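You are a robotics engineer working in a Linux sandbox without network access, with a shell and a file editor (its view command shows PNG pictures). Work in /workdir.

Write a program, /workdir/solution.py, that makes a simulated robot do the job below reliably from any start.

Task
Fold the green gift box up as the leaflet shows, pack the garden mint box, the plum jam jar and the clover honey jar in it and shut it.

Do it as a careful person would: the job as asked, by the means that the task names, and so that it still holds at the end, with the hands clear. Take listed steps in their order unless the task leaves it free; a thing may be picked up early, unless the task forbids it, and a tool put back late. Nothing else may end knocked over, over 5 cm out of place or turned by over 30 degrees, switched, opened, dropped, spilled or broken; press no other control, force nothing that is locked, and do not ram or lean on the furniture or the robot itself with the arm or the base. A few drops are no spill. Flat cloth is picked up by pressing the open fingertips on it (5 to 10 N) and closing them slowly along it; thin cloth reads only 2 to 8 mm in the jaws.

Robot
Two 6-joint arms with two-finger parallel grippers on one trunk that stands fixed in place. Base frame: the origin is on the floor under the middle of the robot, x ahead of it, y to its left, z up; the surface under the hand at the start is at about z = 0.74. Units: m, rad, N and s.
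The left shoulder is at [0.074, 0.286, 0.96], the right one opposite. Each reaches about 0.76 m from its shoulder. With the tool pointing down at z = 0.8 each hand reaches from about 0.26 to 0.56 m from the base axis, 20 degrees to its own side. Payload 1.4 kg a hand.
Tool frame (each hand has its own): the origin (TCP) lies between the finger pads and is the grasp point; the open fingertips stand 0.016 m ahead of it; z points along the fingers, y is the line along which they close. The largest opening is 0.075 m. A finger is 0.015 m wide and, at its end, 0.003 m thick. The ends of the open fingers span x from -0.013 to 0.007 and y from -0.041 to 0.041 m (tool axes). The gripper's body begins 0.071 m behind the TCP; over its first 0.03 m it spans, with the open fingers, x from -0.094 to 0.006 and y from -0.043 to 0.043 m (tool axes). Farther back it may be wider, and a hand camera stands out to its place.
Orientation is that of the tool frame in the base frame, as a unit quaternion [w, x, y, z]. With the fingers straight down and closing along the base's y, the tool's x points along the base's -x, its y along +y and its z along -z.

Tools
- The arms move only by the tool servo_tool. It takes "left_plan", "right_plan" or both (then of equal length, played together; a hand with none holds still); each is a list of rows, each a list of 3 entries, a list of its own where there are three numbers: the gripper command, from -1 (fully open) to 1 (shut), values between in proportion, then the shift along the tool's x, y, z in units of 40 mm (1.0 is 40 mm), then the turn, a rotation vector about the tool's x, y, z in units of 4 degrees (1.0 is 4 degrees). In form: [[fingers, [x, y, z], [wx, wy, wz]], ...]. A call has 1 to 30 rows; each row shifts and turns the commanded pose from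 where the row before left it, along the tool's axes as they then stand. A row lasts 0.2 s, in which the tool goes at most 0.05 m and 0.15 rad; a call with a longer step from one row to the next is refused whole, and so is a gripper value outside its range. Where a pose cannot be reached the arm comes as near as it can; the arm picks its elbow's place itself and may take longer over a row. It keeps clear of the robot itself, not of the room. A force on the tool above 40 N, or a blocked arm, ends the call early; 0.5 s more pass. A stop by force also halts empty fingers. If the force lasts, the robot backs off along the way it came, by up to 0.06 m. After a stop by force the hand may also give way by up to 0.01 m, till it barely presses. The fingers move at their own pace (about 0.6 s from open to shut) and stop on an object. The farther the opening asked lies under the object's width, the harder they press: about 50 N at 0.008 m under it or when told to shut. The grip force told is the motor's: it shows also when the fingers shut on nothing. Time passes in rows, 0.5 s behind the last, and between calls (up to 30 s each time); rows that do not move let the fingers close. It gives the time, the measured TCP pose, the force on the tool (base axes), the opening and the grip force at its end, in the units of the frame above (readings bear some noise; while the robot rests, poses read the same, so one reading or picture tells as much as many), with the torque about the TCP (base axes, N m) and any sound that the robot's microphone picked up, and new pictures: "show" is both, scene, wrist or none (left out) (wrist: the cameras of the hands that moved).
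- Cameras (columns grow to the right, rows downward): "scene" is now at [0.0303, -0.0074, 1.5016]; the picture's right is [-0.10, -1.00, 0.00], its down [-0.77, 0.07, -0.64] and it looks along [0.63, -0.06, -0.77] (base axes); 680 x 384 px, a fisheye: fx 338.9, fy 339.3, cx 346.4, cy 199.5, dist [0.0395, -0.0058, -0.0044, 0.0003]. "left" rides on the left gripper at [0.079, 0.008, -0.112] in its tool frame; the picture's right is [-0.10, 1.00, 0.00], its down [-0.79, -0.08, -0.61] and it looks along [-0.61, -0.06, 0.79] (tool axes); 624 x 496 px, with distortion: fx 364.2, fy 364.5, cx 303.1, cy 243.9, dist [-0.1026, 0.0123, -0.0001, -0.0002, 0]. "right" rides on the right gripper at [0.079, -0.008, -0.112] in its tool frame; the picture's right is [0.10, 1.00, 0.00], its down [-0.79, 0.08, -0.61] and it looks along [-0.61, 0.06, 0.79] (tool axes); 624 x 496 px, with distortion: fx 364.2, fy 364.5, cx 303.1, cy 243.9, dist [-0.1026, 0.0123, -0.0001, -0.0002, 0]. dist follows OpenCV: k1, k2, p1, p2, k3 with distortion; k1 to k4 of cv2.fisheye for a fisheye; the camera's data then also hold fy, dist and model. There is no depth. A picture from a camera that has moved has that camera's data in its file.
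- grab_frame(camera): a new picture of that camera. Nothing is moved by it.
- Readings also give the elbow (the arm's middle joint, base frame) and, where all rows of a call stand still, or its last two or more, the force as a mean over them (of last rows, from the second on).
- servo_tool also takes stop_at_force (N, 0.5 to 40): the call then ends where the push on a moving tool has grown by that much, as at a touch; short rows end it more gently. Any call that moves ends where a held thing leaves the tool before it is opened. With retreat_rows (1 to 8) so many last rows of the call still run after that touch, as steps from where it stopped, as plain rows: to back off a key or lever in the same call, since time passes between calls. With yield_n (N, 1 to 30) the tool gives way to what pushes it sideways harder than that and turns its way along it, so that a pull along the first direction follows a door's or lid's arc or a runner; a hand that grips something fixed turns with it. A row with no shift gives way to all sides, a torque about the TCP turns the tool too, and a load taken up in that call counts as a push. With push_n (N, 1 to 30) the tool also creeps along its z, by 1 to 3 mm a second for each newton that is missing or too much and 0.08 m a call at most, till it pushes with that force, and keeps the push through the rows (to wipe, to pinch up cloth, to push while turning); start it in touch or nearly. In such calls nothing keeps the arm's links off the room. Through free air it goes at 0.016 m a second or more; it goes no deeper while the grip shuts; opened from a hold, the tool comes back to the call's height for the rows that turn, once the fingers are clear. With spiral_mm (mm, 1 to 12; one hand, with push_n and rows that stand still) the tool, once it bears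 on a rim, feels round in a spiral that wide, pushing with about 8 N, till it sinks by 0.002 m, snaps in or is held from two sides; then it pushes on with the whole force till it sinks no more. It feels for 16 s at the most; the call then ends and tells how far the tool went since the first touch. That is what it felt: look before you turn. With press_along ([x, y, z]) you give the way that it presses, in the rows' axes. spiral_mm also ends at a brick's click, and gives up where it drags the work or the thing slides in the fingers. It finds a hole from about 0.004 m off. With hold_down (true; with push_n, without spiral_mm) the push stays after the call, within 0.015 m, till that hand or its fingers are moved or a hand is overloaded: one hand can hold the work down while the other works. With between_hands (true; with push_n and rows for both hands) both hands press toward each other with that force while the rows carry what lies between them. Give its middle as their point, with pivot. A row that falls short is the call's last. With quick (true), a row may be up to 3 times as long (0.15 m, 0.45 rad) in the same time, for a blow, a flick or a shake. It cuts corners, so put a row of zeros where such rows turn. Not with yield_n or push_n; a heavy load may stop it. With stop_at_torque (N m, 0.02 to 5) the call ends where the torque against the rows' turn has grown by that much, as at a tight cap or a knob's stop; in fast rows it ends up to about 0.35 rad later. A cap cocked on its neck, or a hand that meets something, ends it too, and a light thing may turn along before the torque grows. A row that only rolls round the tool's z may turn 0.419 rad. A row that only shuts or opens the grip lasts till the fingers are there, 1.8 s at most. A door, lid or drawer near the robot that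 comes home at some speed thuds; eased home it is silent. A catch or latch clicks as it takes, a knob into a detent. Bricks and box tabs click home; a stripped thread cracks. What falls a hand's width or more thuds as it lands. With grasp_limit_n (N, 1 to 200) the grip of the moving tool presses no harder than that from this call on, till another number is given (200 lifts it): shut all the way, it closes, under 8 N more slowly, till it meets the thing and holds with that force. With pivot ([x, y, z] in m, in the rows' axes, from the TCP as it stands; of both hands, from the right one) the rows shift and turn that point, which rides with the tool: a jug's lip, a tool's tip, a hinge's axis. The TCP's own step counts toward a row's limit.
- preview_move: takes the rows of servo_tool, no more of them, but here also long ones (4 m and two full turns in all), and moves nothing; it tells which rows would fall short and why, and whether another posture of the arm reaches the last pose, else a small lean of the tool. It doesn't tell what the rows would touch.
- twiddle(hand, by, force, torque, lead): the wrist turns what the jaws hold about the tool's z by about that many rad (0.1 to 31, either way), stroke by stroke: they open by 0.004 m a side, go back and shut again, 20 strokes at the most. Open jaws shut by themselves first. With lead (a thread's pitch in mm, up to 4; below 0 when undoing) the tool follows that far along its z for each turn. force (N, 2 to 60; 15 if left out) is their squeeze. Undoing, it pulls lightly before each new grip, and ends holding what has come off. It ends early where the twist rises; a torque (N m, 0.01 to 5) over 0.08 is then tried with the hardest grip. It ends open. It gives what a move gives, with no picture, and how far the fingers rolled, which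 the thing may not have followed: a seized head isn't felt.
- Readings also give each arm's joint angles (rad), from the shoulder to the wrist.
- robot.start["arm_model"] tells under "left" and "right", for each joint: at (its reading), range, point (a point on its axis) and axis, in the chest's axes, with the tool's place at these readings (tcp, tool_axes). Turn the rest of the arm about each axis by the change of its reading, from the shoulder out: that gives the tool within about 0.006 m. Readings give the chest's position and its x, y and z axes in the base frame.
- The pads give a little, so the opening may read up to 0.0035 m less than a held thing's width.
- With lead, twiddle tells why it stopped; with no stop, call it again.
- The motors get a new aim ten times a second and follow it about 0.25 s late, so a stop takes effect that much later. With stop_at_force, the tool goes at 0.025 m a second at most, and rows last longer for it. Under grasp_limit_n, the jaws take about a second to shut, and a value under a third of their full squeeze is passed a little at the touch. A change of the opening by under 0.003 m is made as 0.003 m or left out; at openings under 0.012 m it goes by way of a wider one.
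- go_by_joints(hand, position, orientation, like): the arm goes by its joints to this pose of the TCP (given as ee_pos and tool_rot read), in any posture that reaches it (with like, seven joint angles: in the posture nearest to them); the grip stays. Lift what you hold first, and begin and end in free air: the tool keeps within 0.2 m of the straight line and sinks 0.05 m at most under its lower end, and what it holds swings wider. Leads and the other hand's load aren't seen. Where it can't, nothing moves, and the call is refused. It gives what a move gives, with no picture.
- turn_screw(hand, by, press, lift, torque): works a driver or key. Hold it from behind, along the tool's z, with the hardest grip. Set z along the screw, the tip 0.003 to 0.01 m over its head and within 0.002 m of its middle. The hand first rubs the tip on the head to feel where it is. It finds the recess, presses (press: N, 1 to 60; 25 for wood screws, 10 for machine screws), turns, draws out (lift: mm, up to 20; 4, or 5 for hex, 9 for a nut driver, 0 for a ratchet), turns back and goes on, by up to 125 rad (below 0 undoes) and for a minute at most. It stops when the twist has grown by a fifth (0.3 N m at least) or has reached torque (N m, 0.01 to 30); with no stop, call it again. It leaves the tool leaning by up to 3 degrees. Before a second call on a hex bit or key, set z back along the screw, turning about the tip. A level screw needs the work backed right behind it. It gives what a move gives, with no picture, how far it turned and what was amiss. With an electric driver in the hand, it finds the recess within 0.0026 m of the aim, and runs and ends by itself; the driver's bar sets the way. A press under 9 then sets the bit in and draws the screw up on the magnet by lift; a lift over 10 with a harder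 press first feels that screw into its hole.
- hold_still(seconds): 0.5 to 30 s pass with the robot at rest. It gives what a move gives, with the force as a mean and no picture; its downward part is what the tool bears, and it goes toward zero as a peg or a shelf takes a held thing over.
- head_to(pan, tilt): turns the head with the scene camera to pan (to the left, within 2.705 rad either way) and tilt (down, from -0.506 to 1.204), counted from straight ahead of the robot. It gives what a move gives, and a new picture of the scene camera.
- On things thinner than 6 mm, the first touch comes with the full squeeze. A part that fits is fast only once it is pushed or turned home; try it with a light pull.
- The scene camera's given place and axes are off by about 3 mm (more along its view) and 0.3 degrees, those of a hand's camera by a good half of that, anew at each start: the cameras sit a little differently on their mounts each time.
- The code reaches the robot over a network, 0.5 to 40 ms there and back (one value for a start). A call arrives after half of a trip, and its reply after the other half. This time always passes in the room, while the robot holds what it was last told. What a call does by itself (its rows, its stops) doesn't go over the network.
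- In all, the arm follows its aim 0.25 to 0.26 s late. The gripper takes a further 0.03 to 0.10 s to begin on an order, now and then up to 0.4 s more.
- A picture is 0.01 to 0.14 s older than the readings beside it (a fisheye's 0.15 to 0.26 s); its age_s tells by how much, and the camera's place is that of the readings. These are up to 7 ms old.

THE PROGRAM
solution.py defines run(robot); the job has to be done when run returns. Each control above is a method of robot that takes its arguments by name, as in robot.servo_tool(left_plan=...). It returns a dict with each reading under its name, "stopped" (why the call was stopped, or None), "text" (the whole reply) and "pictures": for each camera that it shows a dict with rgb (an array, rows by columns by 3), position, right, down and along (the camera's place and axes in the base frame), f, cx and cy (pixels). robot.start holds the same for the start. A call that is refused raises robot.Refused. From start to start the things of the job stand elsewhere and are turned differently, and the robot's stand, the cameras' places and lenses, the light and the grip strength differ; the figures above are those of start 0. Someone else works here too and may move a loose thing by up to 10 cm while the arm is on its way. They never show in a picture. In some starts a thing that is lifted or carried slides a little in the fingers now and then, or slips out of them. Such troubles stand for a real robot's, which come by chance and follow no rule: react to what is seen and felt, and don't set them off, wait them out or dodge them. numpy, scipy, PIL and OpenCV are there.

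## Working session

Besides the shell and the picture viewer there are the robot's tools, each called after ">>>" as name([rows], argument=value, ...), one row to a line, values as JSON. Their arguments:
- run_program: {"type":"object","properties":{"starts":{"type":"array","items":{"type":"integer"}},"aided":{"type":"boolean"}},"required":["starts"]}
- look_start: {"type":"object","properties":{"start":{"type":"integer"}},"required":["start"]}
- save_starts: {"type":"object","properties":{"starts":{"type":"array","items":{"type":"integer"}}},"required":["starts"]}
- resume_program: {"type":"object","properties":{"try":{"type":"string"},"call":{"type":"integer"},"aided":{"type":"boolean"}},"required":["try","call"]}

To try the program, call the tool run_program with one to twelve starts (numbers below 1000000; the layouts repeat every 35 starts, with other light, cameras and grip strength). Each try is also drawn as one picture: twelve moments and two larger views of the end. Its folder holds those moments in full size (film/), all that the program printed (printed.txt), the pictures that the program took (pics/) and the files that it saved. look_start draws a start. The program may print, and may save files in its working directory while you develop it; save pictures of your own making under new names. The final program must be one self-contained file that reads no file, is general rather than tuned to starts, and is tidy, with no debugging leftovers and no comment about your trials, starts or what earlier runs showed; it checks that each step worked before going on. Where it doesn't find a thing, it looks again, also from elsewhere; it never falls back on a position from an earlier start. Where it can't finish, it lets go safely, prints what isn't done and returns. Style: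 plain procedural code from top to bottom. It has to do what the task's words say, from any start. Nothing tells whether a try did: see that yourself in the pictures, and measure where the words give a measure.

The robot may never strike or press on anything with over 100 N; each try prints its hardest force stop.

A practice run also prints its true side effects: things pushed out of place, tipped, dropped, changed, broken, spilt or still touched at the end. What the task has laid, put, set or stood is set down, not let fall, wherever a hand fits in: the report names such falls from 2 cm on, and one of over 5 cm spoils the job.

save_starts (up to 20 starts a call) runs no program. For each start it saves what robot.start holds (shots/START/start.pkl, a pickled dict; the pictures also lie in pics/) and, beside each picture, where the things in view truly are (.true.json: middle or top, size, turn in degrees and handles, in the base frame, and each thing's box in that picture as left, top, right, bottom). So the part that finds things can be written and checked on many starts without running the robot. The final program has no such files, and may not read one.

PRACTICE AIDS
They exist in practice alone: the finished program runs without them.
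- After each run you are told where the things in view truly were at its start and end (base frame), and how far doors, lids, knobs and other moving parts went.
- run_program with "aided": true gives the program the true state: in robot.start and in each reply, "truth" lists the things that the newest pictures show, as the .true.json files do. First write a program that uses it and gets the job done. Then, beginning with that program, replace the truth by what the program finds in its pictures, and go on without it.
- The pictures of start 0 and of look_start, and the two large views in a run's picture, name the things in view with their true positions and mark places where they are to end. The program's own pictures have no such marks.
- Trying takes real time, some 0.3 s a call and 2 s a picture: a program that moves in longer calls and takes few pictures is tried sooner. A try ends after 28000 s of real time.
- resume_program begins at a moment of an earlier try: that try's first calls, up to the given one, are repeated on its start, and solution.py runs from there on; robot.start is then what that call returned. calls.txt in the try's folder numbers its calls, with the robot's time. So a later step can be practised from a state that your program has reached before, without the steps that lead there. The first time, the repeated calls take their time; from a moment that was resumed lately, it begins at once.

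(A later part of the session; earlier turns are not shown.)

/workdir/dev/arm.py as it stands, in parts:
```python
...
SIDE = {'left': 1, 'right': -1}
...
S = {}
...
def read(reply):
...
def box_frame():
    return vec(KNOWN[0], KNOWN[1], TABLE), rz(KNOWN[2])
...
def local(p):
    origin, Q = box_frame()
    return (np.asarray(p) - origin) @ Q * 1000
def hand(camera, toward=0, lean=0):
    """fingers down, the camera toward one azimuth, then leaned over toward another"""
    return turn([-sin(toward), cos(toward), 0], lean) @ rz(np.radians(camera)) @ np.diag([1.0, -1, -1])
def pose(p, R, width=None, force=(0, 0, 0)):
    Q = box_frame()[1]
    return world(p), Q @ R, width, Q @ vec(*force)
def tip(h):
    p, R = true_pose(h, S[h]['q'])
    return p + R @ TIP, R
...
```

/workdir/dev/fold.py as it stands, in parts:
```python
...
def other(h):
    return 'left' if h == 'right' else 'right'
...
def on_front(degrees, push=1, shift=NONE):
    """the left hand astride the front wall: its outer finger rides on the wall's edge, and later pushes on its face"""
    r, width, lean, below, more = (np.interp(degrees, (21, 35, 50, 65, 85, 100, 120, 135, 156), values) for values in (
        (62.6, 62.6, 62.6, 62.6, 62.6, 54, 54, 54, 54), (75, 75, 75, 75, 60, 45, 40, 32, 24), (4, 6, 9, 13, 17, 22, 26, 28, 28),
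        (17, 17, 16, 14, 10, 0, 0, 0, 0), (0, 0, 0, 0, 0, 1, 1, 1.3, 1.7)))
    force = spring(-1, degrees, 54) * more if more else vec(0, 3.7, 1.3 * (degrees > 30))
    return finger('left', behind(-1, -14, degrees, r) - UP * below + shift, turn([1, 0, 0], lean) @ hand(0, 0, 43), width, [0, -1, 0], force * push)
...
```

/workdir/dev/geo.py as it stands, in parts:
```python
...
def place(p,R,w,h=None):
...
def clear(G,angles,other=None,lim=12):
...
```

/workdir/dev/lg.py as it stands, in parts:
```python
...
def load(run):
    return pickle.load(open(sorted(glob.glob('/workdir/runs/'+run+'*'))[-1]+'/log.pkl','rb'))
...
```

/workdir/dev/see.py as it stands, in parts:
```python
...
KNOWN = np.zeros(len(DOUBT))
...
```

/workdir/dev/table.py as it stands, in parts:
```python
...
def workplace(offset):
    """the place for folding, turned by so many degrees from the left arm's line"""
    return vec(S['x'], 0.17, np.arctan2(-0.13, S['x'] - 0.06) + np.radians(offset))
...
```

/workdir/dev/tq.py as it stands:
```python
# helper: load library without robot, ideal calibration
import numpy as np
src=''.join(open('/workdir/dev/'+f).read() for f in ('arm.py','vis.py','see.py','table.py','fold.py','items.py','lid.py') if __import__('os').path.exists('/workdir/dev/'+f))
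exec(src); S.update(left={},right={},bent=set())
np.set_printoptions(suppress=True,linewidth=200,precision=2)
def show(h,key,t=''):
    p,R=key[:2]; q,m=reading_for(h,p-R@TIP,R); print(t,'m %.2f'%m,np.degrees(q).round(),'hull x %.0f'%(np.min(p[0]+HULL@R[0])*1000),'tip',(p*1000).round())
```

>>> run_program(starts=[5,7,26,29], aided=true)

```text
start 5: the program ran to its end; ended at 327 s after 229 calls; force stops 0; side effects: gift box front is still touched; picture: runs/075_start5/film.png
truly, at the start (base frame, m): green gift box middle [0.359, 0.138, 0.741], turned -82.0 degrees; garden mint box middle [0.359, -0.195, 0.758], turned 62.0 degrees; green gift box inside top [0.363, 0.138, 0.743], turned -82.0 degrees; plum jam jar middle [0.505, -0.274, 0.764], turned 62.0 degrees; clover honey jar middle [0.432, -0.234, 0.764], turned 62.0 degrees; green gift box front wall middle [0.27, 0.125, 0.741], turned to 0.0 degrees (shut 90.0, open 0.0); green gift box right front ear middle [0.288, 0.005, 0.741], turned to -0.0 degrees (shut 90.0, open 0.0); green gift box right outer wall middle [0.378, 0.009, 0.741], turned to -0.0 degrees (shut 90.0, open 0.0); green gift box right wall top middle [0.383, -0.026, 0.741], turned to 0.0 degrees (shut 90.0, open 0.0); green gift box back wall middle [0.449, 0.151, 0.741], turned to -0.0 degrees (shut 90.0, open 0.0); preserves tray middle [0.43, -0.233, 0.745], turned 62.0 degrees; green gift box right back ear middle [0.465, 0.03, 0.741], turned to 0.0 degrees (shut 90.0, open 0.0); green gift box right inner wall middle [0.388, -0.06, 0.741], turned to 0.0 degrees (shut 90.0, open 0.0); green gift box left front ear middle [0.253, 0.245, 0.741], turned to -0.0 degrees (shut 90.0, open 0.0); green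 gift box left outer wall middle [0.34, 0.266, 0.741], turned to -0.0 degrees (shut 90.0, open 0.0); green gift box left back ear middle [0.43, 0.27, 0.741], turned to 0.0 degrees (shut 90.0, open 0.0)
truly, at the end (base frame, m): green gift box middle [0.345, 0.169, 0.742], turned -88.0 degrees; garden mint box middle [0.356, -0.204, 0.758], turned 59.0 degrees; green gift box inside top [0.349, 0.169, 0.743], turned -88.0 degrees; plum jam jar middle [0.498, -0.291, 0.764], turned 59.0 degrees; clover honey jar middle [0.427, -0.248, 0.764], turned 59.0 degrees; green gift box front wall middle [0.255, 0.166, 0.742], turned to 0.1 degrees (shut 90.0, open 0.0); green gift box left front ear middle [0.252, 0.287, 0.742], turned to 0.0 degrees (shut 90.0, open 0.0); green gift box right front ear middle [0.26, 0.045, 0.742], turned to 0.1 degrees (shut 90.0, open 0.0); green gift box back wall middle [0.436, 0.172, 0.742], turned to -0.2 degrees (shut 90.0, open 0.0); green gift box right outer wall middle [0.349, 0.039, 0.742], turned to 0.1 degrees (shut 90.0, open 0.0); green gift box right wall top middle [0.351, 0.004, 0.742], turned to -1.0 degrees (shut 90.0, open 0.0); green gift box right back ear middle [0.438, 0.051, 0.742], turned to 0.0 degrees (shut 90.0, open 0.0); green gift box right inner wall middle [0.352, -0.028, 0.753], turned to 22.4 degrees (shut 90.0, open 0.0); green gift box lid middle [0.524, 0.175, 0.742], turned to 0.0 degrees (shut 90.0, open 0.0); green gift box left lid wing middle [0.521, 0.285, 0.742], turned to 0.0 degrees (shut 90.0, open 0.0); green gift box right lid wing middle [0.529, 0.065, 0.742], turned to 0.0 degrees (shut 90.0, open 0.0)
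truly, parts that move: green gift box front wall turns from 90 (shut) to 0 (open) degrees: 0 at the start, 0 to 0.9 on the way, 0.1 at the end; green gift box right front ear turns from 90 (shut) to 0 (open) degrees: -0 at the start, -0 to 0.1 on the way, 0.1 at the end; green gift box right outer wall turns from 90 (shut) to 0 (open) degrees: -0 at the start, -0 to 0.1 on the way, 0.1 at the end; green gift box right wall top turns from 90 (shut) to 0 (open) degrees: 0 at the start, -1 to 0.1 on the way, -1 at the end; green gift box back wall turns from 90 (shut) to 0 (open) degrees: -0 at the start, -0.2 to 0.1 on the way, -0.2 at the end; green gift box right back ear turns from 90 (shut) to 0 (open) degrees: 0 at the start, 0 to 0 on the way, 0 at the end; green gift box right inner wall turns from 90 (shut) to 0 (open) degrees: 0 at the start, 0 to 59.1 on the way, 22.4 at the end; green gift box left front ear turns from 90 (shut) to 0 (open) degrees: -0 at the start, -0 to -0 on the way, 0 at the end
eply['text'].split('\n') if 'reach' in l))
RuntimeError: Noneleft hand out of reach, approached as far as the arm can: row 1 (row 1: the arm would meet the robot's body; short by 0.004 m and 0.0 rad)

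start 7: the program ran to its end; ended at 443 s after 290 calls; force stops 1, the hardest at 41 N; side effects: gift tray was pushed out of place; gift box is still touched; gift box front is still touched; picture: runs/075_start7/film.png
truly, at the start (base frame, m): green gift box middle [0.343, 0.3, 0.741], turned -101.0 degrees; garden mint box middle [0.371, -0.236, 0.758], turned -172.0 degrees; green gift box inside top [0.346, 0.299, 0.743], turned -101.0 degrees; plum jam jar middle [0.348, -0.072, 0.764], turned -172.0 degrees; clover honey jar middle [0.36, -0.154, 0.764], turned -172.0 degrees; green gift box right inner wall middle [0.305, 0.104, 0.741], turned to 0.0 degrees (shut 90.0, open 0.0); green gift box right outer wall middle [0.318, 0.172, 0.741], turned to -0.0 degrees (shut 90.0, open 0.0); green gift box right front ear middle [0.232, 0.198, 0.741], turned to -0.0 degrees (shut 90.0, open 0.0); preserves tray middle [0.36, -0.156, 0.745], turned -172.0 degrees; green gift box right wall top middle [0.311, 0.138, 0.741], turned to 0.0 degrees (shut 90.0, open 0.0); green gift box front wall middle [0.254, 0.317, 0.741], turned to 0.0 degrees (shut 90.0, open 0.0); green gift box right back ear middle [0.407, 0.164, 0.741], turned to 0.0 degrees (shut 90.0, open 0.0); green gift box back wall middle [0.432, 0.283, 0.741], turned to -0.0 degrees (shut 90.0, open 0.0); green gift box right lid wing middle [0.498, 0.157, 0.741], turned to 0.0 degrees (shut 90.0, open 0.0); green gift box left front ear middle [0.278, 0.436, 0.741], turned to -0.0 degrees (shut 90.0, open 0.0); green gift box left outer wall middle [0.367, 0.428, 0.741], turned to -0.0 degrees (shut 90.0, open 0.0)
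truly, at the end (base frame, m): green gift box middle [0.354, 0.179, 0.741], turned -89.0 degrees; garden mint box middle [0.373, -0.336, 0.758], turned -174.0 degrees; plum jam jar middle [0.356, -0.171, 0.764], turned -174.0 degrees; clover honey jar middle [0.364, -0.253, 0.764], turned -174.0 degrees; green gift box front wall middle [0.322, 0.178, 0.758], turned to 148.8 degrees (shut 90.0, open 0.0); green gift box right outer wall middle [0.356, 0.049, 0.742], turned to 0.0 degrees (shut 90.0, open 0.0); green gift box right front ear middle [0.315, 0.062, 0.77], turned to -35.5 degrees (shut 90.0, open 0.0); green gift box right wall top middle [0.357, 0.014, 0.742], turned to -0.1 degrees (shut 90.0, open 0.0); green gift box right back ear middle [0.445, 0.084, 0.768], turned to 86.7 degrees (shut 90.0, open 0.0); green gift box right inner wall middle [0.357, -0.017, 0.755], turned to 26.4 degrees (shut 90.0, open 0.0); green gift box back wall middle [0.445, 0.18, 0.741], turned to 0.0 degrees (shut 90.0, open 0.0); green gift box left outer wall middle [0.352, 0.308, 0.742], turned to 0.1 degrees (shut 90.0, open 0.0); green gift box left back ear middle [0.442, 0.277, 0.768], turned to 86.2 degrees (shut 90.0, open 0.0); green gift box right lid wing middle [0.536, 0.071, 0.742], turned to 0.1 degrees (shut 90.0, open 0.0); green gift box lid middle [0.534, 0.181, 0.742], turned to 0.0 degrees (shut 90.0, open 0.0); green gift box left inner wall middle [0.351, 0.375, 0.755], turned to 25.7 degrees (shut 90.0, open 0.0)
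truly, parts that move: green gift box right inner wall turns from 90 (shut) to 0 (open) degrees: 0 at the start, 0 to 57.7 on the way, 26.4 at the end; green gift box right outer wall turns from 90 (shut) to 0 (open) degrees: -0 at the start, -0 to -0 on the way, 0 at the end; green gift box right front ear turns from 90 (shut) to 0 (open) degrees: -0 at the start, -35.5 to -0 on the way, -35.5 at the end; green gift box right wall top turns from 90 (shut) to 0 (open) degrees: 0 at the start, -0.4 to 0.3 on the way, -0.1 at the end; green gift box front wall turns from 90 (shut) to 0 (open) degrees: 0 at the start, 0 to 148.8 on the way, 148.8 at the end; green gift box right back ear turns from 90 (shut) to 0 (open) degrees: 0 at the start, 0 to 149 on the way, 86.7 at the end; green gift box back wall turns from 90 (shut) to 0 (open) degrees: -0 at the start, -0.2 to -0 on the way, 0 at the end; green gift box right lid wing turns from 90 (shut) to 0 (open) degrees: 0 at the start, 0 to 0.1 on the way, 0.1 at the end
t('\n') if 'reach' in l))
RuntimeError: stopped in row 2 (left hand): the force on the tool passed its limit at 41 N (the readings are from after the stop); the commanded pose is now the measured one

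start 26: the program ran to its end; ended at 595 s after 412 calls; force stops 0; side effects: gift tray was pushed out of place; gift box is still touched; picture: runs/075_start26/film.png
truly, at the start (base frame, m): green gift box middle [0.489, 0.353, 0.741], turned -135.0 degrees; garden mint box middle [0.372, 0.013, 0.758], turned 56.0 degrees; green gift box inside top [0.492, 0.35, 0.743], turned -135.0 degrees; plum jam jar middle [0.51, -0.08, 0.764], turned 56.0 degrees; clover honey jar middle [0.441, -0.033, 0.764], turned 56.0 degrees; green gift box right inner wall middle [0.35, 0.211, 0.741], turned to 0.0 degrees (shut 90.0, open 0.0); green gift box right wall top middle [0.374, 0.235, 0.741], turned to 0.0 degrees (shut 90.0, open 0.0); green gift box right front ear middle [0.341, 0.329, 0.741], turned to -0.0 degrees (shut 90.0, open 0.0); green gift box right outer wall middle [0.398, 0.26, 0.741], turned to -0.0 degrees (shut 90.0, open 0.0); green gift box right back ear middle [0.468, 0.204, 0.741], turned to 0.0 degrees (shut 90.0, open 0.0); green gift box front wall middle [0.425, 0.416, 0.741], turned to 0.0 degrees (shut 90.0, open 0.0); green gift box back wall middle [0.554, 0.289, 0.741], turned to -0.0 degrees (shut 90.0, open 0.0); green gift box right lid wing middle [0.54, 0.148, 0.741], turned to 0.0 degrees (shut 90.0, open 0.0); green gift box lid middle [0.617, 0.227, 0.741], turned to -0.0 degrees (shut 90.0, open 0.0); preserves tray middle [0.439, -0.032, 0.745], turned 56.0 degrees; green gift box left front ear middle [0.511, 0.502, 0.741], turned to -0.0 degrees (shut 90.0, open 0.0)
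truly, at the end (base frame, m): green gift box middle [0.365, 0.164, 0.741], turned -79.0 degrees; green gift box inside top [0.369, 0.165, 0.743], turned -79.0 degrees; plum jam jar middle [0.507, -0.282, 0.764], turned 57.0 degrees; green gift box back wall middle [0.453, 0.182, 0.745], turned to 6.9 degrees (shut 90.0, open 0.0); green gift box front wall middle [0.307, 0.153, 0.773], turned to 91.3 degrees (shut 90.0, open 0.0); green gift box left back ear middle [0.43, 0.276, 0.771], turned to 86.0 degrees (shut 90.0, open 0.0); green gift box right back ear middle [0.468, 0.087, 0.771], turned to 87.1 degrees (shut 90.0, open 0.0); green gift box right front ear middle [0.352, 0.062, 0.771], turned to 83.9 degrees (shut 90.0, open 0.0); green gift box left front ear middle [0.314, 0.255, 0.771], turned to 82.2 degrees (shut 90.0, open 0.0); green gift box right outer wall middle [0.39, 0.037, 0.742], turned to 0.2 degrees (shut 90.0, open 0.0); green gift box left outer wall middle [0.339, 0.292, 0.742], turned to 0.0 degrees (shut 90.0, open 0.0); green gift box left lid wing middle [0.519, 0.302, 0.769], turned to 39.9 degrees (shut 90.0, open 0.0); green gift box lid middle [0.54, 0.199, 0.754], turned to -2.0 degrees (shut 90.0, open 0.0); green gift box left wall top middle [0.333, 0.326, 0.742], turned to -0.2 degrees (shut 90.0, open 0.0); green gift box left inner wall middle [0.327, 0.357, 0.755], turned to 26.0 degrees (shut 90.0, open 0.0); green gift box right lid wing middle [0.562, 0.091, 0.754], turned to 0.4 degrees (shut 90.0, open 0.0)
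truly, parts that move: green gift box right inner wall turns from 90 (shut) to 0 (open) degrees: 0 at the start, 0 to 56.4 on the way, 20.1 at the end; green gift box right wall top turns from 90 (shut) to 0 (open) degrees: 0 at the start, -1.7 to 1.9 on the way, -1.1 at the end; green gift box right front ear turns from 90 (shut) to 0 (open) degrees: -0 at the start, -70.8 to 153.4 on the way, 83.9 at the end; green gift box right outer wall turns from 90 (shut) to 0 (open) degrees: -0 at the start, -0.1 to 0.4 on the way, 0.2 at the end; green gift box right back ear turns from 90 (shut) to 0 (open) degrees: 0 at the start, 0 to 149.8 on the way, 87.1 at the end; green gift box front wall turns from 90 (shut) to 0 (open) degrees: 0 at the start, 0 to 158.7 on the way, 91.3 at the end; green gift box back wall turns from 90 (shut) to 0 (open) degrees: -0 at the start, -0.2 to 21.7 on the way, 6.9 at the end; green gift box right lid wing turns from 90 (shut) to 0 (open) degrees: 0 at the start, 0 to 0.4 on the way, 0.4 at the end
e lid is not in the hand')
    ~~~~~^^^^^^^^^^^^^^^^^^^^^^^^^^^^^^^^^^^^^^^^^^^^^^^^^
  File "solution.py", line 727, in check
    raise RuntimeError(trouble)
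RuntimeError: the lid is not in the hand

start 29: the program ran to its end; ended at 417 s after 286 calls; force stops 1, the hardest at 42 N; side effects: gift box front is still touched; gift box right front ear is still touched; picture: runs/075_start29/film.png
truly, at the start (base frame, m): green gift box middle [0.492, 0.094, 0.741], turned -66.0 degrees; garden mint box middle [0.549, -0.234, 0.758], turned -75.0 degrees; green gift box inside top [0.496, 0.096, 0.743], turned -66.0 degrees; plum jam jar middle [0.388, -0.277, 0.764], turned -75.0 degrees; clover honey jar middle [0.469, -0.255, 0.764], turned -75.0 degrees; preserves tray middle [0.47, -0.255, 0.745], turned -75.0 degrees; green gift box front wall middle [0.409, 0.058, 0.741], turned to 0.0 degrees (shut 90.0, open 0.0); green gift box left front ear middle [0.362, 0.17, 0.741], turned to -0.0 degrees (shut 90.0, open 0.0); green gift box right front ear middle [0.459, -0.052, 0.741], turned to -0.0 degrees (shut 90.0, open 0.0); green gift box right inner wall middle [0.572, -0.088, 0.741], turned to 0.0 degrees (shut 90.0, open 0.0); green gift box right wall top middle [0.558, -0.057, 0.741], turned to 0.0 degrees (shut 90.0, open 0.0); green gift box left outer wall middle [0.44, 0.213, 0.741], turned to -0.0 degrees (shut 90.0, open 0.0); green gift box right outer wall middle [0.544, -0.025, 0.741], turned to -0.0 degrees (shut 90.0, open 0.0); green gift box left wall top middle [0.426, 0.245, 0.741], turned to 0.0 degrees (shut 90.0, open 0.0); green gift box left inner wall middle [0.413, 0.277, 0.741], turned to 0.0 degrees (shut 90.0, open 0.0); green gift box back wall middle [0.575, 0.131, 0.741], turned to -0.0 degrees (shut 90.0, open 0.0)
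truly, at the end (base frame, m): green gift box middle [0.412, 0.161, 0.741], turned -89.0 degrees; plum jam jar middle [0.391, -0.302, 0.764], turned -75.0 degrees; green gift box front wall middle [0.376, 0.16, 0.763], turned to 135.8 degrees (shut 90.0, open 0.0); green gift box right outer wall middle [0.414, 0.031, 0.742], turned to 0.5 degrees (shut 90.0, open 0.0); green gift box right front ear middle [0.376, 0.039, 0.764], turned to -3.2 degrees (shut 90.0, open 0.0); green gift box right wall top middle [0.415, -0.004, 0.742], turned to -0.5 degrees (shut 90.0, open 0.0); green gift box right back ear middle [0.503, 0.066, 0.768], turned to 86.9 degrees (shut 90.0, open 0.0); green gift box right inner wall middle [0.415, -0.036, 0.753], turned to 21.0 degrees (shut 90.0, open 0.0); green gift box back wall middle [0.503, 0.162, 0.742], turned to 0.0 degrees (shut 90.0, open 0.0); green gift box left outer wall middle [0.411, 0.291, 0.742], turned to 0.1 degrees (shut 90.0, open 0.0); green gift box left back ear middle [0.5, 0.259, 0.768], turned to 86.0 degrees (shut 90.0, open 0.0); green gift box right lid wing middle [0.594, 0.053, 0.742], turned to 0.2 degrees (shut 90.0, open 0.0); green gift box lid middle [0.592, 0.163, 0.741], turned to -0.0 degrees (shut 90.0, open 0.0); green gift box left lid wing middle [0.591, 0.272, 0.75], turned to 21.2 degrees (shut 90.0, open 0.0); green gift box tuck flap middle [0.677, 0.165, 0.742], turned to 0.1 degrees (shut 90.0, open 0.0); preserves tray middle [0.473, -0.28, 0.745], turned -75.0 degrees
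truly, parts that move: green gift box front wall turns from 90 (shut) to 0 (open) degrees: 0 at the start, 0 to 137 on the way, 135.8 at the end; green gift box left front ear turns from 90 (shut) to 0 (open) degrees: -0 at the start, -4.6 to -0 on the way, -3.7 at the end; green gift box right front ear turns from 90 (shut) to 0 (open) degrees: -0 at the start, -4.6 to -0 on the way, -3.2 at the end; green gift box right inner wall turns from 90 (shut) to 0 (open) degrees: 0 at the start, 0 to 59 on the way, 21 at the end; green gift box right wall top turns from 90 (shut) to 0 (open) degrees: 0 at the start, -0.5 to 0.3 on the way, -0.5 at the end; green gift box left outer wall turns from 90 (shut) to 0 (open) degrees: -0 at the start, -0 to 0.4 on the way, 0.1 at the end; green gift box right outer wall turns from 90 (shut) to 0 (open) degrees: -0 at the start, -0 to 0.5 on the way, 0.5 at the end; green gift box left wall top turns from 90 (shut) to 0 (open) degrees: 0 at the start, -0.3 to 0.9 on the way, -0.1 at the end
t('\n') if 'reach' in l))
RuntimeError: stopped in row 2 (left hand): the force on the tool passed its limit at 42 N (the readings are from after the stop); the commanded pose is now the measured one
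```

```bash
cd /workdir/dev && W=150 ./pr 075_start26 '^(L|!|cal|tray|table|MARK|Run)' | sed 's/|.*//' | head -80
```

```text
== 075_start26
L #6 calibrate:4 496 360 -135 err 7 7 0 238/0 
L #23 calibrate:13 496 360 -135 err 7 7 0 238/0 
cal l [-2 10 4] [0.2 -0.1 0.8 -3.3 1.4 -3.4] scene [1.1 -1.5 -1.5] [0.18 0.1 -0.08]
L #24 calibrate:4 497 357 -135 err 8 4 0 239/0 
L #43 calibrate:13 497 357 -135 err 8 4 0 238/0 
cal r [12 5 3] [0.7 2 0.6 1.2 3.2 2.2] scene [1.3 -0.6 -3] [0.13 0.18 0.02]
table [0.272 0.784]
tray scene (([0.442, -0.03 , 0.751]), (56.0)) [[0.439, -0.032, 0.745], 56.0]
tray right (([0.442, -0.03 , 0.751]), (56.0)) [[0.439, -0.032, 0.745], 56.0]
tray scene (([0.438, -0.235, 0.751]), (57.0)) [[0.436, -0.236, 0.745], 57.0]
L #60 drag_blank:6 496 356 -135 err 7 3 0 237/0 
L #65 drag_blank:24 494 355 -135 err 5 2 -0 190/15,75/23,186/11 
L #74 drag_blank:6 421 266 -111 err 5 3 -0 222/0 
L #79 drag_blank:24 420 267 -112 err 4 4 -1 179/13,90/12,181/12 
L #87 drag_blank:6 384 193 -97 err 5 3 -1 190/0 
L #92 drag_blank:24 383 193 -97 err 4 3 -1 118/24,83/3,142/15 
L #99 drag_blank:6 378 180 -94 err 5 3 -1 190/0 
L #104 drag_blank:24 377 180 -94 err 4 3 -1 102/25,83/7,136/12 
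L #112 drag_blank:6 377 177 -93 err 5 3 -0 187/0 
L #114 calibrate:4 377 177 -93 err 5 3 -0 186/0 
L #137 calibrate:13 377 177 -93 err 5 3 -0 186/0 
cal l [-5 11 4] [-0.1 0.6 0.6 -3.1 1.7 -3.7] scene [1.4 -0.8 -3] [0.12 0.19 0.01]
L #138 calibrate:4 377 177 -93 err 5 3 -0 187/0 
L #161 calibrate:13 377 177 -93 err 5 3 -0 186/0 
cal r [13 6 -3] [0.5 0.2 0.4 1.7 2.9 2.1] scene [1.5 -0.8 -3.1] [0.12 0.2 -0.01]
MARK lay 161
L #165 pinch:13 376 177 -93 err 4 3 0 56/21,61/8 ri -0(0) 
L #177 pinch:13 378 179 -93 err 4 2 -0 48/22,65/5 ri 19(19) 
L #180 pinch:13 379 180 -93 err 5 3 -0 167/1,59/7 F -3(0) 
L #190 pinch:13 376 180 -94 err 3 3 -0 187/2,58/10 F 20(21) 
L #193 pinch:13 377 181 -94 err 4 4 0 207/0,86/10 li 1(0) 
L #205 pinch:13 376 175 -93 err 4 3 -1 208/0,70/11 li 27(27) 
L #208 pinch:13 377 174 -93 err 5 2 -1 214/0,61/0 lw 1(0) 
L #217 pinch:13 377 173 -93 err 5 3 -0 212/0,56/0 lw 20(20) 
MARK flaps 217
L #220 pinch:13 376 172 -93 err 4 2 0 75/21,74/1 rbe -3(0) 
L #232 pinch:13 376 171 -93 err 4 1 -0 97/12,84/0 rbe 24(23) 
L #244 pinch:13 376 168 -93 err 4 0 -0 98/11,82/0 rbe 45(44) 
L #258 flip_back_ear:18 385 157 -94 err 4 2 0 139/26,91/2 rbe 88(88) 
L #261 pinch:13 386 158 -94 err 5 3 -0 205/10,77/1 lbe -1(0) 
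L #273 pinch:13 383 160 -93 err 4 4 -0 198/8,82/1 lbe 8(7) 
L #285 pinch:13 382 158 -94 err 5 4 0 215/6,68/0 lbe 34(33) 
L #297 flip_back_ear:18 386 158 -93 err 4 4 -0 213/1,81/0 lbe 87(86) 
MARK ears 298
L #302 hold_base:3 385 159 -94 err 3 5 -1 188/8,145/10 
L #312 raise_front:7 388 159 -93 err 4 3 -0 146/10,52/1 
L #327 raise_front:17 392 161 -95 err 5 3 -0 209/17,71/11 F 91(91) lfe -31(-35) rfe -34(-35) 
MARK front 327
L #330 grip_front:4 392 161 -95 err 5 3 -0 248/14,108/8 
L #339 carry:3 394 160 -95 err 7 2 -0 217/13 
L #344 carry:3 372 170 -82 err 8 3 -0 222/5 
L #353 fold_front_ear:15 369 172 -83 err 5 5 -1 241/5,225/4 rfe 84(84) 
L #356 grip_front:4 369 170 -82 err 5 3 -0 176/33,80/0 
L #366 carry:3 372 171 -82 err 7 4 -0 218/22 
L #369 carry:3 366 166 -90 err 7 3 -0 225/26 
L #377 fold_front_ear:15 365 165 -90 err 6 2 -0 241/21,209/18 lfe 84(82) 
L #379 carry:3 366 167 -91 err 7 4 -1 248/17 
L #382 carry:3 367 167 -73 err 7 4 -0 214/19 
MARK fears 385
L #388 hold_base:3 366 168 -73 err 6 5 -0 227/30,91/2 
L #397 raise_back:7 367 169 -73 err 6 5 -0 251/10,59/0 lw 19(20) 
RuntimeError: the lid is not in the hand
```

```bash
cd /workdir/dev && W=130 ./pr 075_start26 'raise_back|hold_base' | tail -22; W=130 ./pr 075_start29 'raise_front|hold_base|brace' ; W=130 ./pr 075_start7 'raise_front|hold_base|brace'; W=130 ./pr 075_start26 'raise_front|brace'
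```

```text
 m #309 hold_base:7 bear 31 r [92.4 12.1 -13.3] err [10 -4 -16] F [3 -1 28] w 0.0 36.5
L #388 hold_base:3 366 168 -73 err 6 5 -0 227/30,91/2 | ri=20 rfe=84 rbe=87 F=91 lfe=82 li=26 lbe=86 lw=20
 m #389 hold_base:4 r [-0.7 25.9 13.8] err [4 -4 -2] F [3 -2 0] w 0.0 44.4
 m #392 hold_base:5 settled r [-4.1 28.7 16] err [1 -1 0] F [-1 0 -2] w 0.0 44.0
 m #393 hold_base:6 r [-2.8 27.8 2.8] err [2 -2 -0] F [1 -1 5] w 0.0 43.6
 m #394 hold_base:7 r [-2.1 26.2 -0.1] err [3 -4 -3] F [1 -0 14] w 0.0 43.7
 m #394 hold_base:7 bear 12 r [-2.1 26.2 -0.1] err [3 -4 -3] F [1 -0 14] w 0.0 43.7
L #397 raise_back:7 367 169 -73 err 6 5 -0 251/10,59/0 lw 19(20) | ri=20 rfe=84 rbe=87 F=91 lfe=82 li=26 lbe=86 lw=20
 m #398 raise_back:8 l [-155.7 183.8 25.1] err [2 -3 -3] F [0 1 1] w 40.1 0.1
 m #400 raise_back:9 settled l [-158.6 187.6 28.7] err [-1 1 1] F [1 -2 1] w 40.1 0.1
 m #401 raise_back:10 l [-129.5 191.5 21] err [-12 5 -1] F [-4 2 1] w 39.9 0.1
 m #402 raise_back:11 l [-94.8 183.4 23.6] err [2 -3 -3] F [-0 2 -2] w 40.1 0.1
 m #403 raise_back:12 settled l [-96.9 185.2 25.2] err [-0 -1 -2] F [1 -0 -2] w 40.1 0.3
 m #404 raise_back:13 l [-104 182.7 12.5] err [2 -4 -1] F [0 0 1] w 2.1 54.0
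 m #405 raise_back:15 l [-103.4 170.8 56.3] err [3 -1 -5] F [0 2 -4] w 2.3 30.2
 m #407 raise_back:16 settled l [-105.1 169.7 60.3] err [1 -2 -1] F [4 -2 -5] w 2.3 30.2
 m #408 raise_back:17 l [-102.6 168.3 75.9] err [-3 1 4] F [0 0 -3] w 30.6 0.0
 m #409 raise_back:18 l [-73 181.3 73.7] err [-9 12 6] F [-3 -2 1] w 30.6 0.4
 m #410 raise_back:19 l [-74.2 75.8 127.6] err [1 -5 0] F [-2 2 -1] w 16.0 0.1
 m #411 raise_back:20 settled l [-76.1 79.9 126.5] err [-1 -1 -1] F [0 -3 1] w 16.0 0.0
 m #412 raise_back:21 l [-75.4 85.9 127] err [-0 -2 1] F [1 -3 0] w 0.0 12.0
 File "solution.py", line 940, in raise_back
== 075_start29
L #272 hold_base:3 404 163 -86 err 3 5 0 182/0,127/6 | F=21 ri=21 li=26 lbe=86 lw=21 rbe=87
 m #273 hold_base:4 r [85.2 14.1 12.2] err [3 -2 -4] F [2 -2 2] w 0.0 40.1
 m #274 hold_base:5 settled r [81.8 18.1 16.8] err [-0 2 1] F [-0 1 -1] w 0.0 39.9
 m #275 hold_base:6 r [83.7 16.3 6] err [2 0 3] F [3 -3 8] w 0.0 40.0
 m #276 hold_base:7 r [85.9 15.7 4.6] err [4 -0 2] F [4 -3 18] w 0.0 40.4
 m #277 hold_base:7 r [91.5 11.6 -4.3] err [9 -4 -7] F [5 -5 28] w 0.0 40.2
 m #277 hold_base:7 bear 27 r [91.5 11.6 -4.3] err [9 -4 -7] F [5 -5 28] w 0.0 40.2
L #280 raise_front:7 406 162 -85 err 4 3 1 121/0,44/1 | F=21 ri=21 li=26 lbe=86 lw=21 rbe=87
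 m #281 raise_front:8 l [19.3 -92.7 8.7] err [0 -4 -0] F [-0 0 1] w 75.0 0.1
 m #282 raise_front:9 settled l [19.2 -87.7 8.7] err [0 1 -0] F [0 0 2] w 75.0 0.1
 m #283 brace:2 r [88.2 6.9 -3.9] err [7 -7 -7] F [7 -4 31] w 0.0 40.5
 m #284 raise_front:11 l [13 -45.9 58.4] err [-6 -7 -9] F [0 -2 -4] w 60.2 1.5
 m #285 raise_front:12 l [15 -17.2 33.9] err [-4 -15 -1] F [-11 -12 28] w 28.7 26.0
! #286 raise_front:13 STOP stopped in row 2 (left hand): the force on the tool passed its limit at 42 N (the readings are from aft
 File "solution.py", line 859, in raise_front
== 075_start7
L #272 hold_base:3 346 175 -87 err 0 2 -0 185/13,160/13 | ri=26 F=17 rbe=87 li=26 lbe=86 lw=24
 m #273 hold_base:4 r [86.5 13.7 11.9] err [5 -2 -4] F [2 -1 0] w 0.0 42.5
 m #276 hold_base:5 settled r [84.4 15 14.1] err [2 -1 -2] F [1 -2 1] w 0.0 42.1
 m #277 hold_base:6 r [82.6 16.3 6.5] err [1 0 3] F [4 -3 8] w 0.0 41.8
 m #278 hold_base:7 r [84.7 14.9 3.1] err [3 -1 0] F [4 -3 19] w 0.0 42.3
 m #279 hold_base:7 r [90.4 10.3 -5.5] err [8 -6 -9] F [6 -5 30] w 0.0 42.1
 m #279 hold_base:7 bear 26 r [90.4 10.3 -5.5] err [8 -6 -9] F [6 -5 30] w 0.0 42.1
L #282 raise_front:7 349 177 -87 err 0 -0 0 140/11,77/0 | ri=26 F=17 rbe=87 li=26 lbe=86 lw=24
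 m #283 raise_front:8 l [17.4 -97 9.1] err [-2 -8 1] F [0 0 2] w 75.0 0.0
 m #286 raise_front:9 settled l [16.7 -95 6.8] err [-2 -6 -1] F [0 1 1] w 75.0 0.0
 m #287 brace:2 r [89.7 4.2 -5.5] err [6 -8 -8] F [7 -2 31] w 0.0 41.6
 m #288 raise_front:11 l [14.8 -46.4 63.5] err [-4 -8 -4] F [1 -3 -3] w 60.7 2.1
 m #289 raise_front:12 l [13.2 -12.6 31.6] err [-6 -11 -3] F [-10 -15 28] w 23.9 0.6
! #290 raise_front:13 STOP stopped in row 2 (left hand): the force on the tool passed its limit at 41 N (the readings are from aft
 File "solution.py", line 859, in raise_front
== 075_start26
L #312 raise_front:7 388 159 -93 err 4 3 -0 146/10,52/1 | ri=20 rbe=87 F=21 li=26 lbe=86 lw=20
 m #313 raise_front:8 l [18.5 -94.5 13.7] err [-1 -6 3] F [-1 1 2] w 75.0 0.0
 m #316 raise_front:9 settled l [20.2 -85.6 13.7] err [1 3 3] F [1 -1 1] w 75.0 0.1
 m #317 brace:2 r [90.9 6.7 -13.5] err [8 -7 -17] F [3 0 28] w 0.0 36.9
 m #318 raise_front:11 l [16.4 -45.6 61.3] err [-3 -7 -6] F [1 -1 -3] w 60.2 1.4
 m #319 raise_front:12 l [18.2 -10.9 34.6] err [-1 -9 -0] F [-7 -12 19] w 23.8 0.1
 m #322 raise_front:13 settled l [16.8 -8 30] err [-2 -6 -5] F [1 -2 4] w 23.6 0.2
 m #324 brace:2 r [93.1 9.6 -14.9] err [11 -4 -18] F [2 -2 25] w 0.0 36.4
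 m #325 raise_front:16 l [20.8 -49.1 129.1] err [2 2 2] F [0 1 -1] w 60.2 0.1
L #327 raise_front:17 392 161 -95 err 5 3 -0 209/17,71/11 F 91(91) lfe -31(-35) rfe -34(-35) | ri=20 rfe=-35 rbe=87 F=91 lfe=-35 l
```

```bash
cd /workdir/runs/075_start29 && ls film | head -20; python3 - <<'E'
import cv2,glob
f=sorted(glob.glob('film/*'))
for x in f[-3:]: print(x,cv2.imread(x).shape)
E
```

```text
00_0s.png
01_32s.png
02_74s.png
03_103s.png
04_125s.png
05_173s.png
06_226s.png
07_257s.png
08_281s.png
09_326s.png
10_391s.png
11_417s.png
film/09_326s.png (400, 640, 3)
film/10_391s.png (400, 640, 3)
film/11_417s.png (400, 640, 3)
```

View /workdir/runs/075_start29/film.png

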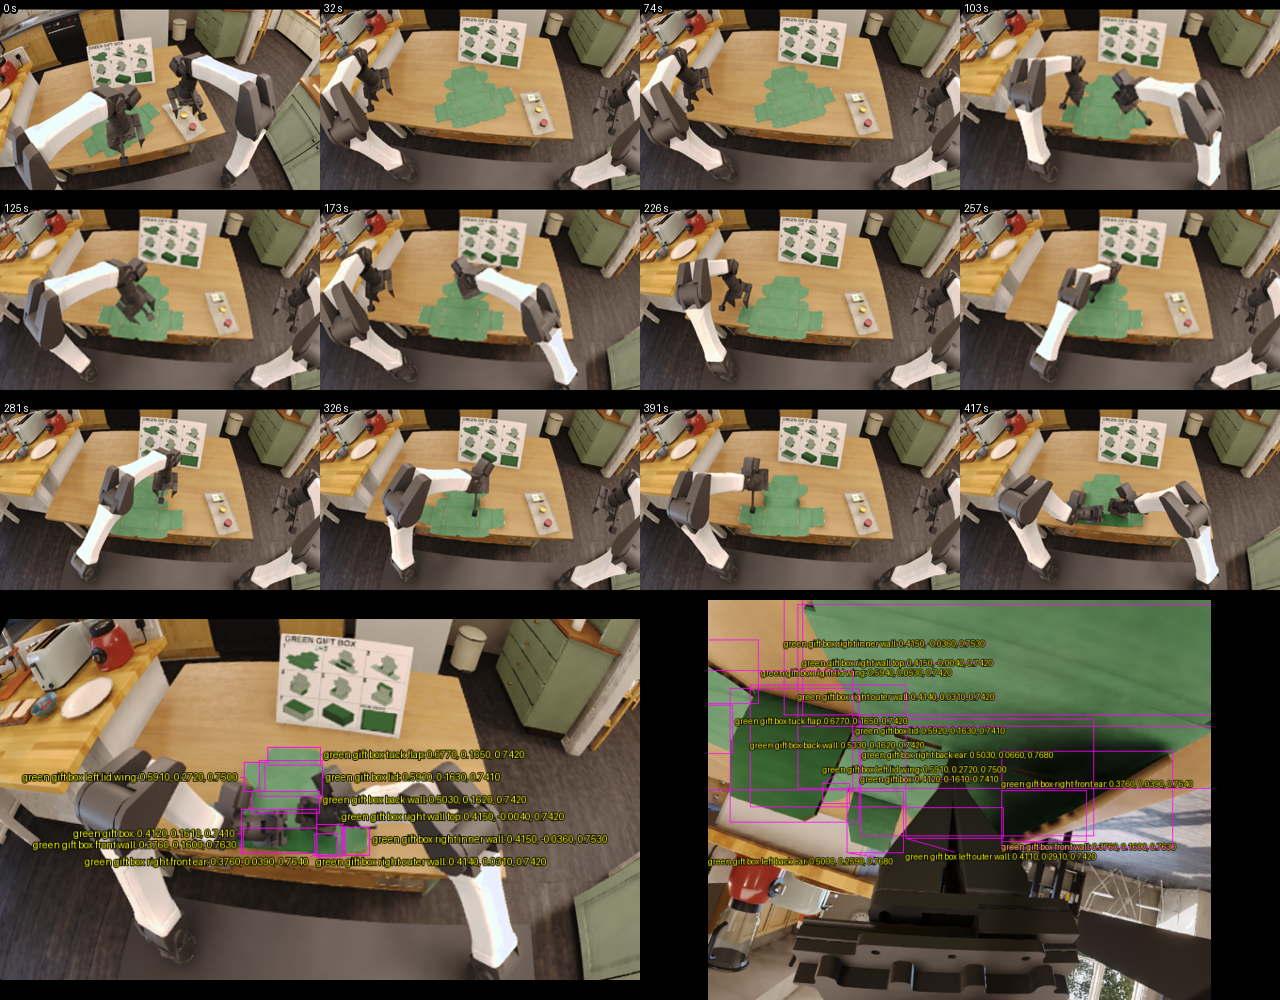

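```bash
cd /workdir/dev && cat lg.py && cat > fl.py <<'E'
# fl.py RUN n0 n1 : both hands' tips and forces (box frame) for these calls
import sys
exec(open('/workdir/dev/tq.py').read())
from lg import load
log=load(sys.argv[1]); S['left']={};S['right']={}
for n,name,kw,d in log[int(sys.argv[2]):int(sys.argv[3])+1]:
    if name=='grab_frame': continue
    KNOWN[:]=d['known']; read(d); Q=box_frame()[1]
    print(n,d['at'],*['%s %s F%s w%.0f'%(h[0],local(tip(h)[0]).round().astype(int),(S[h]['force']@Q).round().astype(int),S[h]['width']) for h in SIDE],str(d['stopped'] or '')[:30])
E
python3 fl.py 075_start7 286 290; python3 fl.py 075_start29 283 286; python3 fl.py 075_start26 317 324
```

```text
import pickle,glob,cv2,numpy as np
def load(run):
    return pickle.load(open(sorted(glob.glob('/workdir/runs/'+run+'*'))[-1]+'/log.pkl','rb'))
def rgb(p):
    p=dict(p); p['rgb']=cv2.imdecode(p['rgb'],1)[:,:,::-1].copy()
    for k in('position','right','down','along','dist'): p[k]=np.array(p[k],float)
    return p
286 raise_front:9 l [ 17 -95   7] F[0 1 1] w75 r [92  7 -5] F[ 6 -5 30] w0 
287 brace:2 l [ 17 -95   7] F[0 0 0] w75 r [90  4 -5] F[ 7 -2 31] w0 
288 raise_front:11 l [ 15 -46  63] F[ 1 -3 -3] w61 r [89  5 -6] F[ 5 -2 28] w0 
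289 raise_front:12 l [ 13 -13  32] F[-10 -15  28] w24 r [88  5 -6] F[ 4  1 30] w0 
290 raise_front:13 l [ 16 -11  32] F[-3 -4  9] w24 r [83 14  8] F[3 0 2] w0 stopped in row 2 (left hand): 
283 brace:2 l [ 19 -87   9] F[0 1 2] w75 r [88  7 -4] F[ 7 -4 31] w0 
284 raise_front:11 l [ 13 -46  58] F[ 0 -2 -4] w60 r [87  7 -5] F[ 4 -3 27] w0 
285 raise_front:12 l [ 15 -17  34] F[-11 -12  28] w29 r [87  8 -6] F[ 6 -3 29] w0 
286 raise_front:13 l [ 19 -15  39] F[-1 -2  4] w24 r [81 17  7] F[0 1 1] w0 stopped in row 2 (left hand): 
317 brace:2 l [ 20 -85  14] F[ 0 -1  1] w75 r [ 91   7 -14] F[ 3  0 28] w0 
318 raise_front:11 l [ 16 -46  61] F[ 1 -1 -3] w60 r [ 92   7 -15] F[ 1  1 24] w0 
319 raise_front:12 l [ 18 -11  35] F[ -7 -12  19] w24 r [ 91   7 -15] F[ 2  0 29] w0 
320 raise_front:13 l [18 -7 28] F[-4 -9 15] w24 r [ 91   7 -15] F[ 4  0 28] w0 
321 raise_front:13 l [19 -7 28] F[ 0 -5  7] w24 r [ 91   7 -15] F[ 4  0 29] w0 
322 raise_front:13 l [17 -8 30] F[ 1 -2  4] w24 r [ 91   7 -15] F[ 4  0 29] w0 
323 raise_front:14 l [17 -8 31] F[ 1 -1  4] w24 r [ 91   7 -15] F[ 2  0 27] w0 
324 brace:2 l [17 -9 30] F[ 0 -1  4] w24 r [ 93  10 -15] F[ 2 -2 25] w0 
```

```bash
cd /workdir/dev && cat >> tq.py <<'E'
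import geo
def hull(h,key):
    geo.KNOWN[:]=KNOWN; p,R,w,_=key; return geo.place(local(p),box_frame()[1].T@R,w or 0,h)
def gaps(h,key,angles,o=None,lim=15): return geo.clear(hull(h,key),angles,o and hull(other(h),o),lim)
E
python3 - <<'E'
exec(open('/workdir/dev/tq.py').read())
S['x']=.36; KNOWN[:3]=workplace(-65)
for p,R,t in (((82,16),hand(0,-20,39),'old'),((82,28),hand(0,-20,39),''),((82,28),hand(0,-10,39),''),((82,32),hand(0,-20,39),''),((82,30),hand(-15,-15,39),'cam-15'),((82,30),hand(15,-15,39),'cam+15'),((84,30),hand(0,-15,45),'45'),((84,34),hand(0,-25,45),'45')):
    k=pose((*p,3),R,0)
    print(p,t,[gaps('right',k,{'front':F,'right front ear':e,'right back ear':87},on_front(F),25).replace('right ','').replace('f-/base 0, ','').replace('f+/base 0, ','') for F,e in ((137,0),(156,-30))]); show('right',k)
E
```

```text
(82, 16) old ['f+/front 2, f+/front ear 0, f+/outer 5, f+~f+ 25, f-/front 18, f-/front ear 19, f-/outer 6, f-~f+ 28, plate/front ear 13, plate~f+ 26, plate~f- 24', 'f+/front 0, f+/front ear 0, f+/outer 5, f+~f+ 22, f-/front 11, f-/front ear 12, f-/outer 6, f-~f+ 26, plate/front ear 9, plate~f+ 20, plate~f- 17, plate~plate 29']
 m 1.19 [ 49.  43. 107.  -7. -14. -38.] hull x 309 tip [378.  88. 743.]
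(82, 28)  ['f+/front 11, f+/front ear 7, f+/outer 5, f+~f+ 27, f-/outer 6, plate/front ear 10, plate~f+ 26', 'f+/front 8, f+/front ear 5, f+/outer 5, f+~f+ 27, f-/front 23, f-/front ear 24, f-/outer 6, plate/front ear 7, plate~f+ 20, plate~f- 25']
 m 1.24 [ 47.  45. 104.  -5. -15. -39.] hull x 321 tip [390.  89. 743.]
(82, 28)  ['f+/front 17, f+/front ear 13, f+/outer 6, f-/back ear 23, f-/outer 6, plate/front ear 13, plate~f+ 29', 'f+/front 13, f+/front ear 11, f+/outer 6, f-/back ear 23, f-/outer 6, plate/front ear 9, plate~f+ 23']
 m 1.15 [ 45.  46.  99.   1. -22. -40.] hull x 335 tip [390.  89. 743.]
(82, 32)  ['f+/front 15, f+/front ear 10, f+/outer 5, f+~f+ 29, f-/back 23, f-/back ear 25, f-/outer 6, plate/front ear 9, plate~f+ 25', 'f+/front 12, f+/front ear 8, f+/outer 5, f+~f+ 29, f-/back 23, f-/back ear 25, f-/outer 6, plate/front ear 7, plate~f+ 20, plate~f- 27']
 m 1.25 [ 47.  45. 103.  -4. -15. -40.] hull x 325 tip [394.  89. 743.]
(82, 30) cam-15 ['f+/front 18, f+/front ear 12, f+/outer 6, f-/back ear 22, f-/outer 5, plate/front ear 15, plate~f+ 26', 'f+/front 13, f+/front ear 10, f+/outer 6, f-/back ear 22, f-/outer 5, plate/front ear 16, plate~f+ 25']
 m 1.20 [ 45.  47.  99.  -0. -19. -26.] hull x 336 tip [392.  89. 743.]
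(82, 30) cam+15 ['f+/front 13, f+/front ear 12, f+/outer 4, f+~f+ 30, f-/back 23, f-/back ear 25, f-/outer 6, f-~f+ 30, plate/front ear 8', 'f+/front 10, f+/front ear 10, f+/outer 4, f+~f+ 27, f-/front 22, f-/back 23, f-/back ear 25, f-/outer 6, f-~f+ 28, plate/front ear 5, plate~f+ 28']
 m 1.12 [ 47.  45. 104.  -4. -18. -54.] hull x 310 tip [392.  89. 743.]
(84, 30) 45 ['f+/front 17, f+/front ear 10, f+/outer 3, f-/back 24, f-/outer 3, plate/front ear 7, cam/table 17, cam/inner 14', 'f+/front 12, f+/front ear 8, f+/outer 3, f-/back 24, f-/outer 3, plate/front ear 1, cam/table 17, cam/inner 14']
 m 1.15 [ 45.  44. 108. -13. -22. -39.] hull x 329 tip [392.  87. 743.]
(84, 34) 45 ['f+/front 13, f+/back 24, f+/front ear 5, f+/outer 3, f-/back 21, f-/outer 4, plate/front 23, plate/front ear 3, cam/table 19, cam/inner 16', 'f+/front 10, f+/back 24, f+/front ear 4, f+/outer 3, f-/back 21, f-/outer 4, plate/front ear 0, plate~f+ 29, plate~f- 30, cam/table 19, cam/inner 16']
 m 1.11 [ 47.  44. 111. -18. -14. -39.] hull x 307 tip [396.  87. 743.]
```

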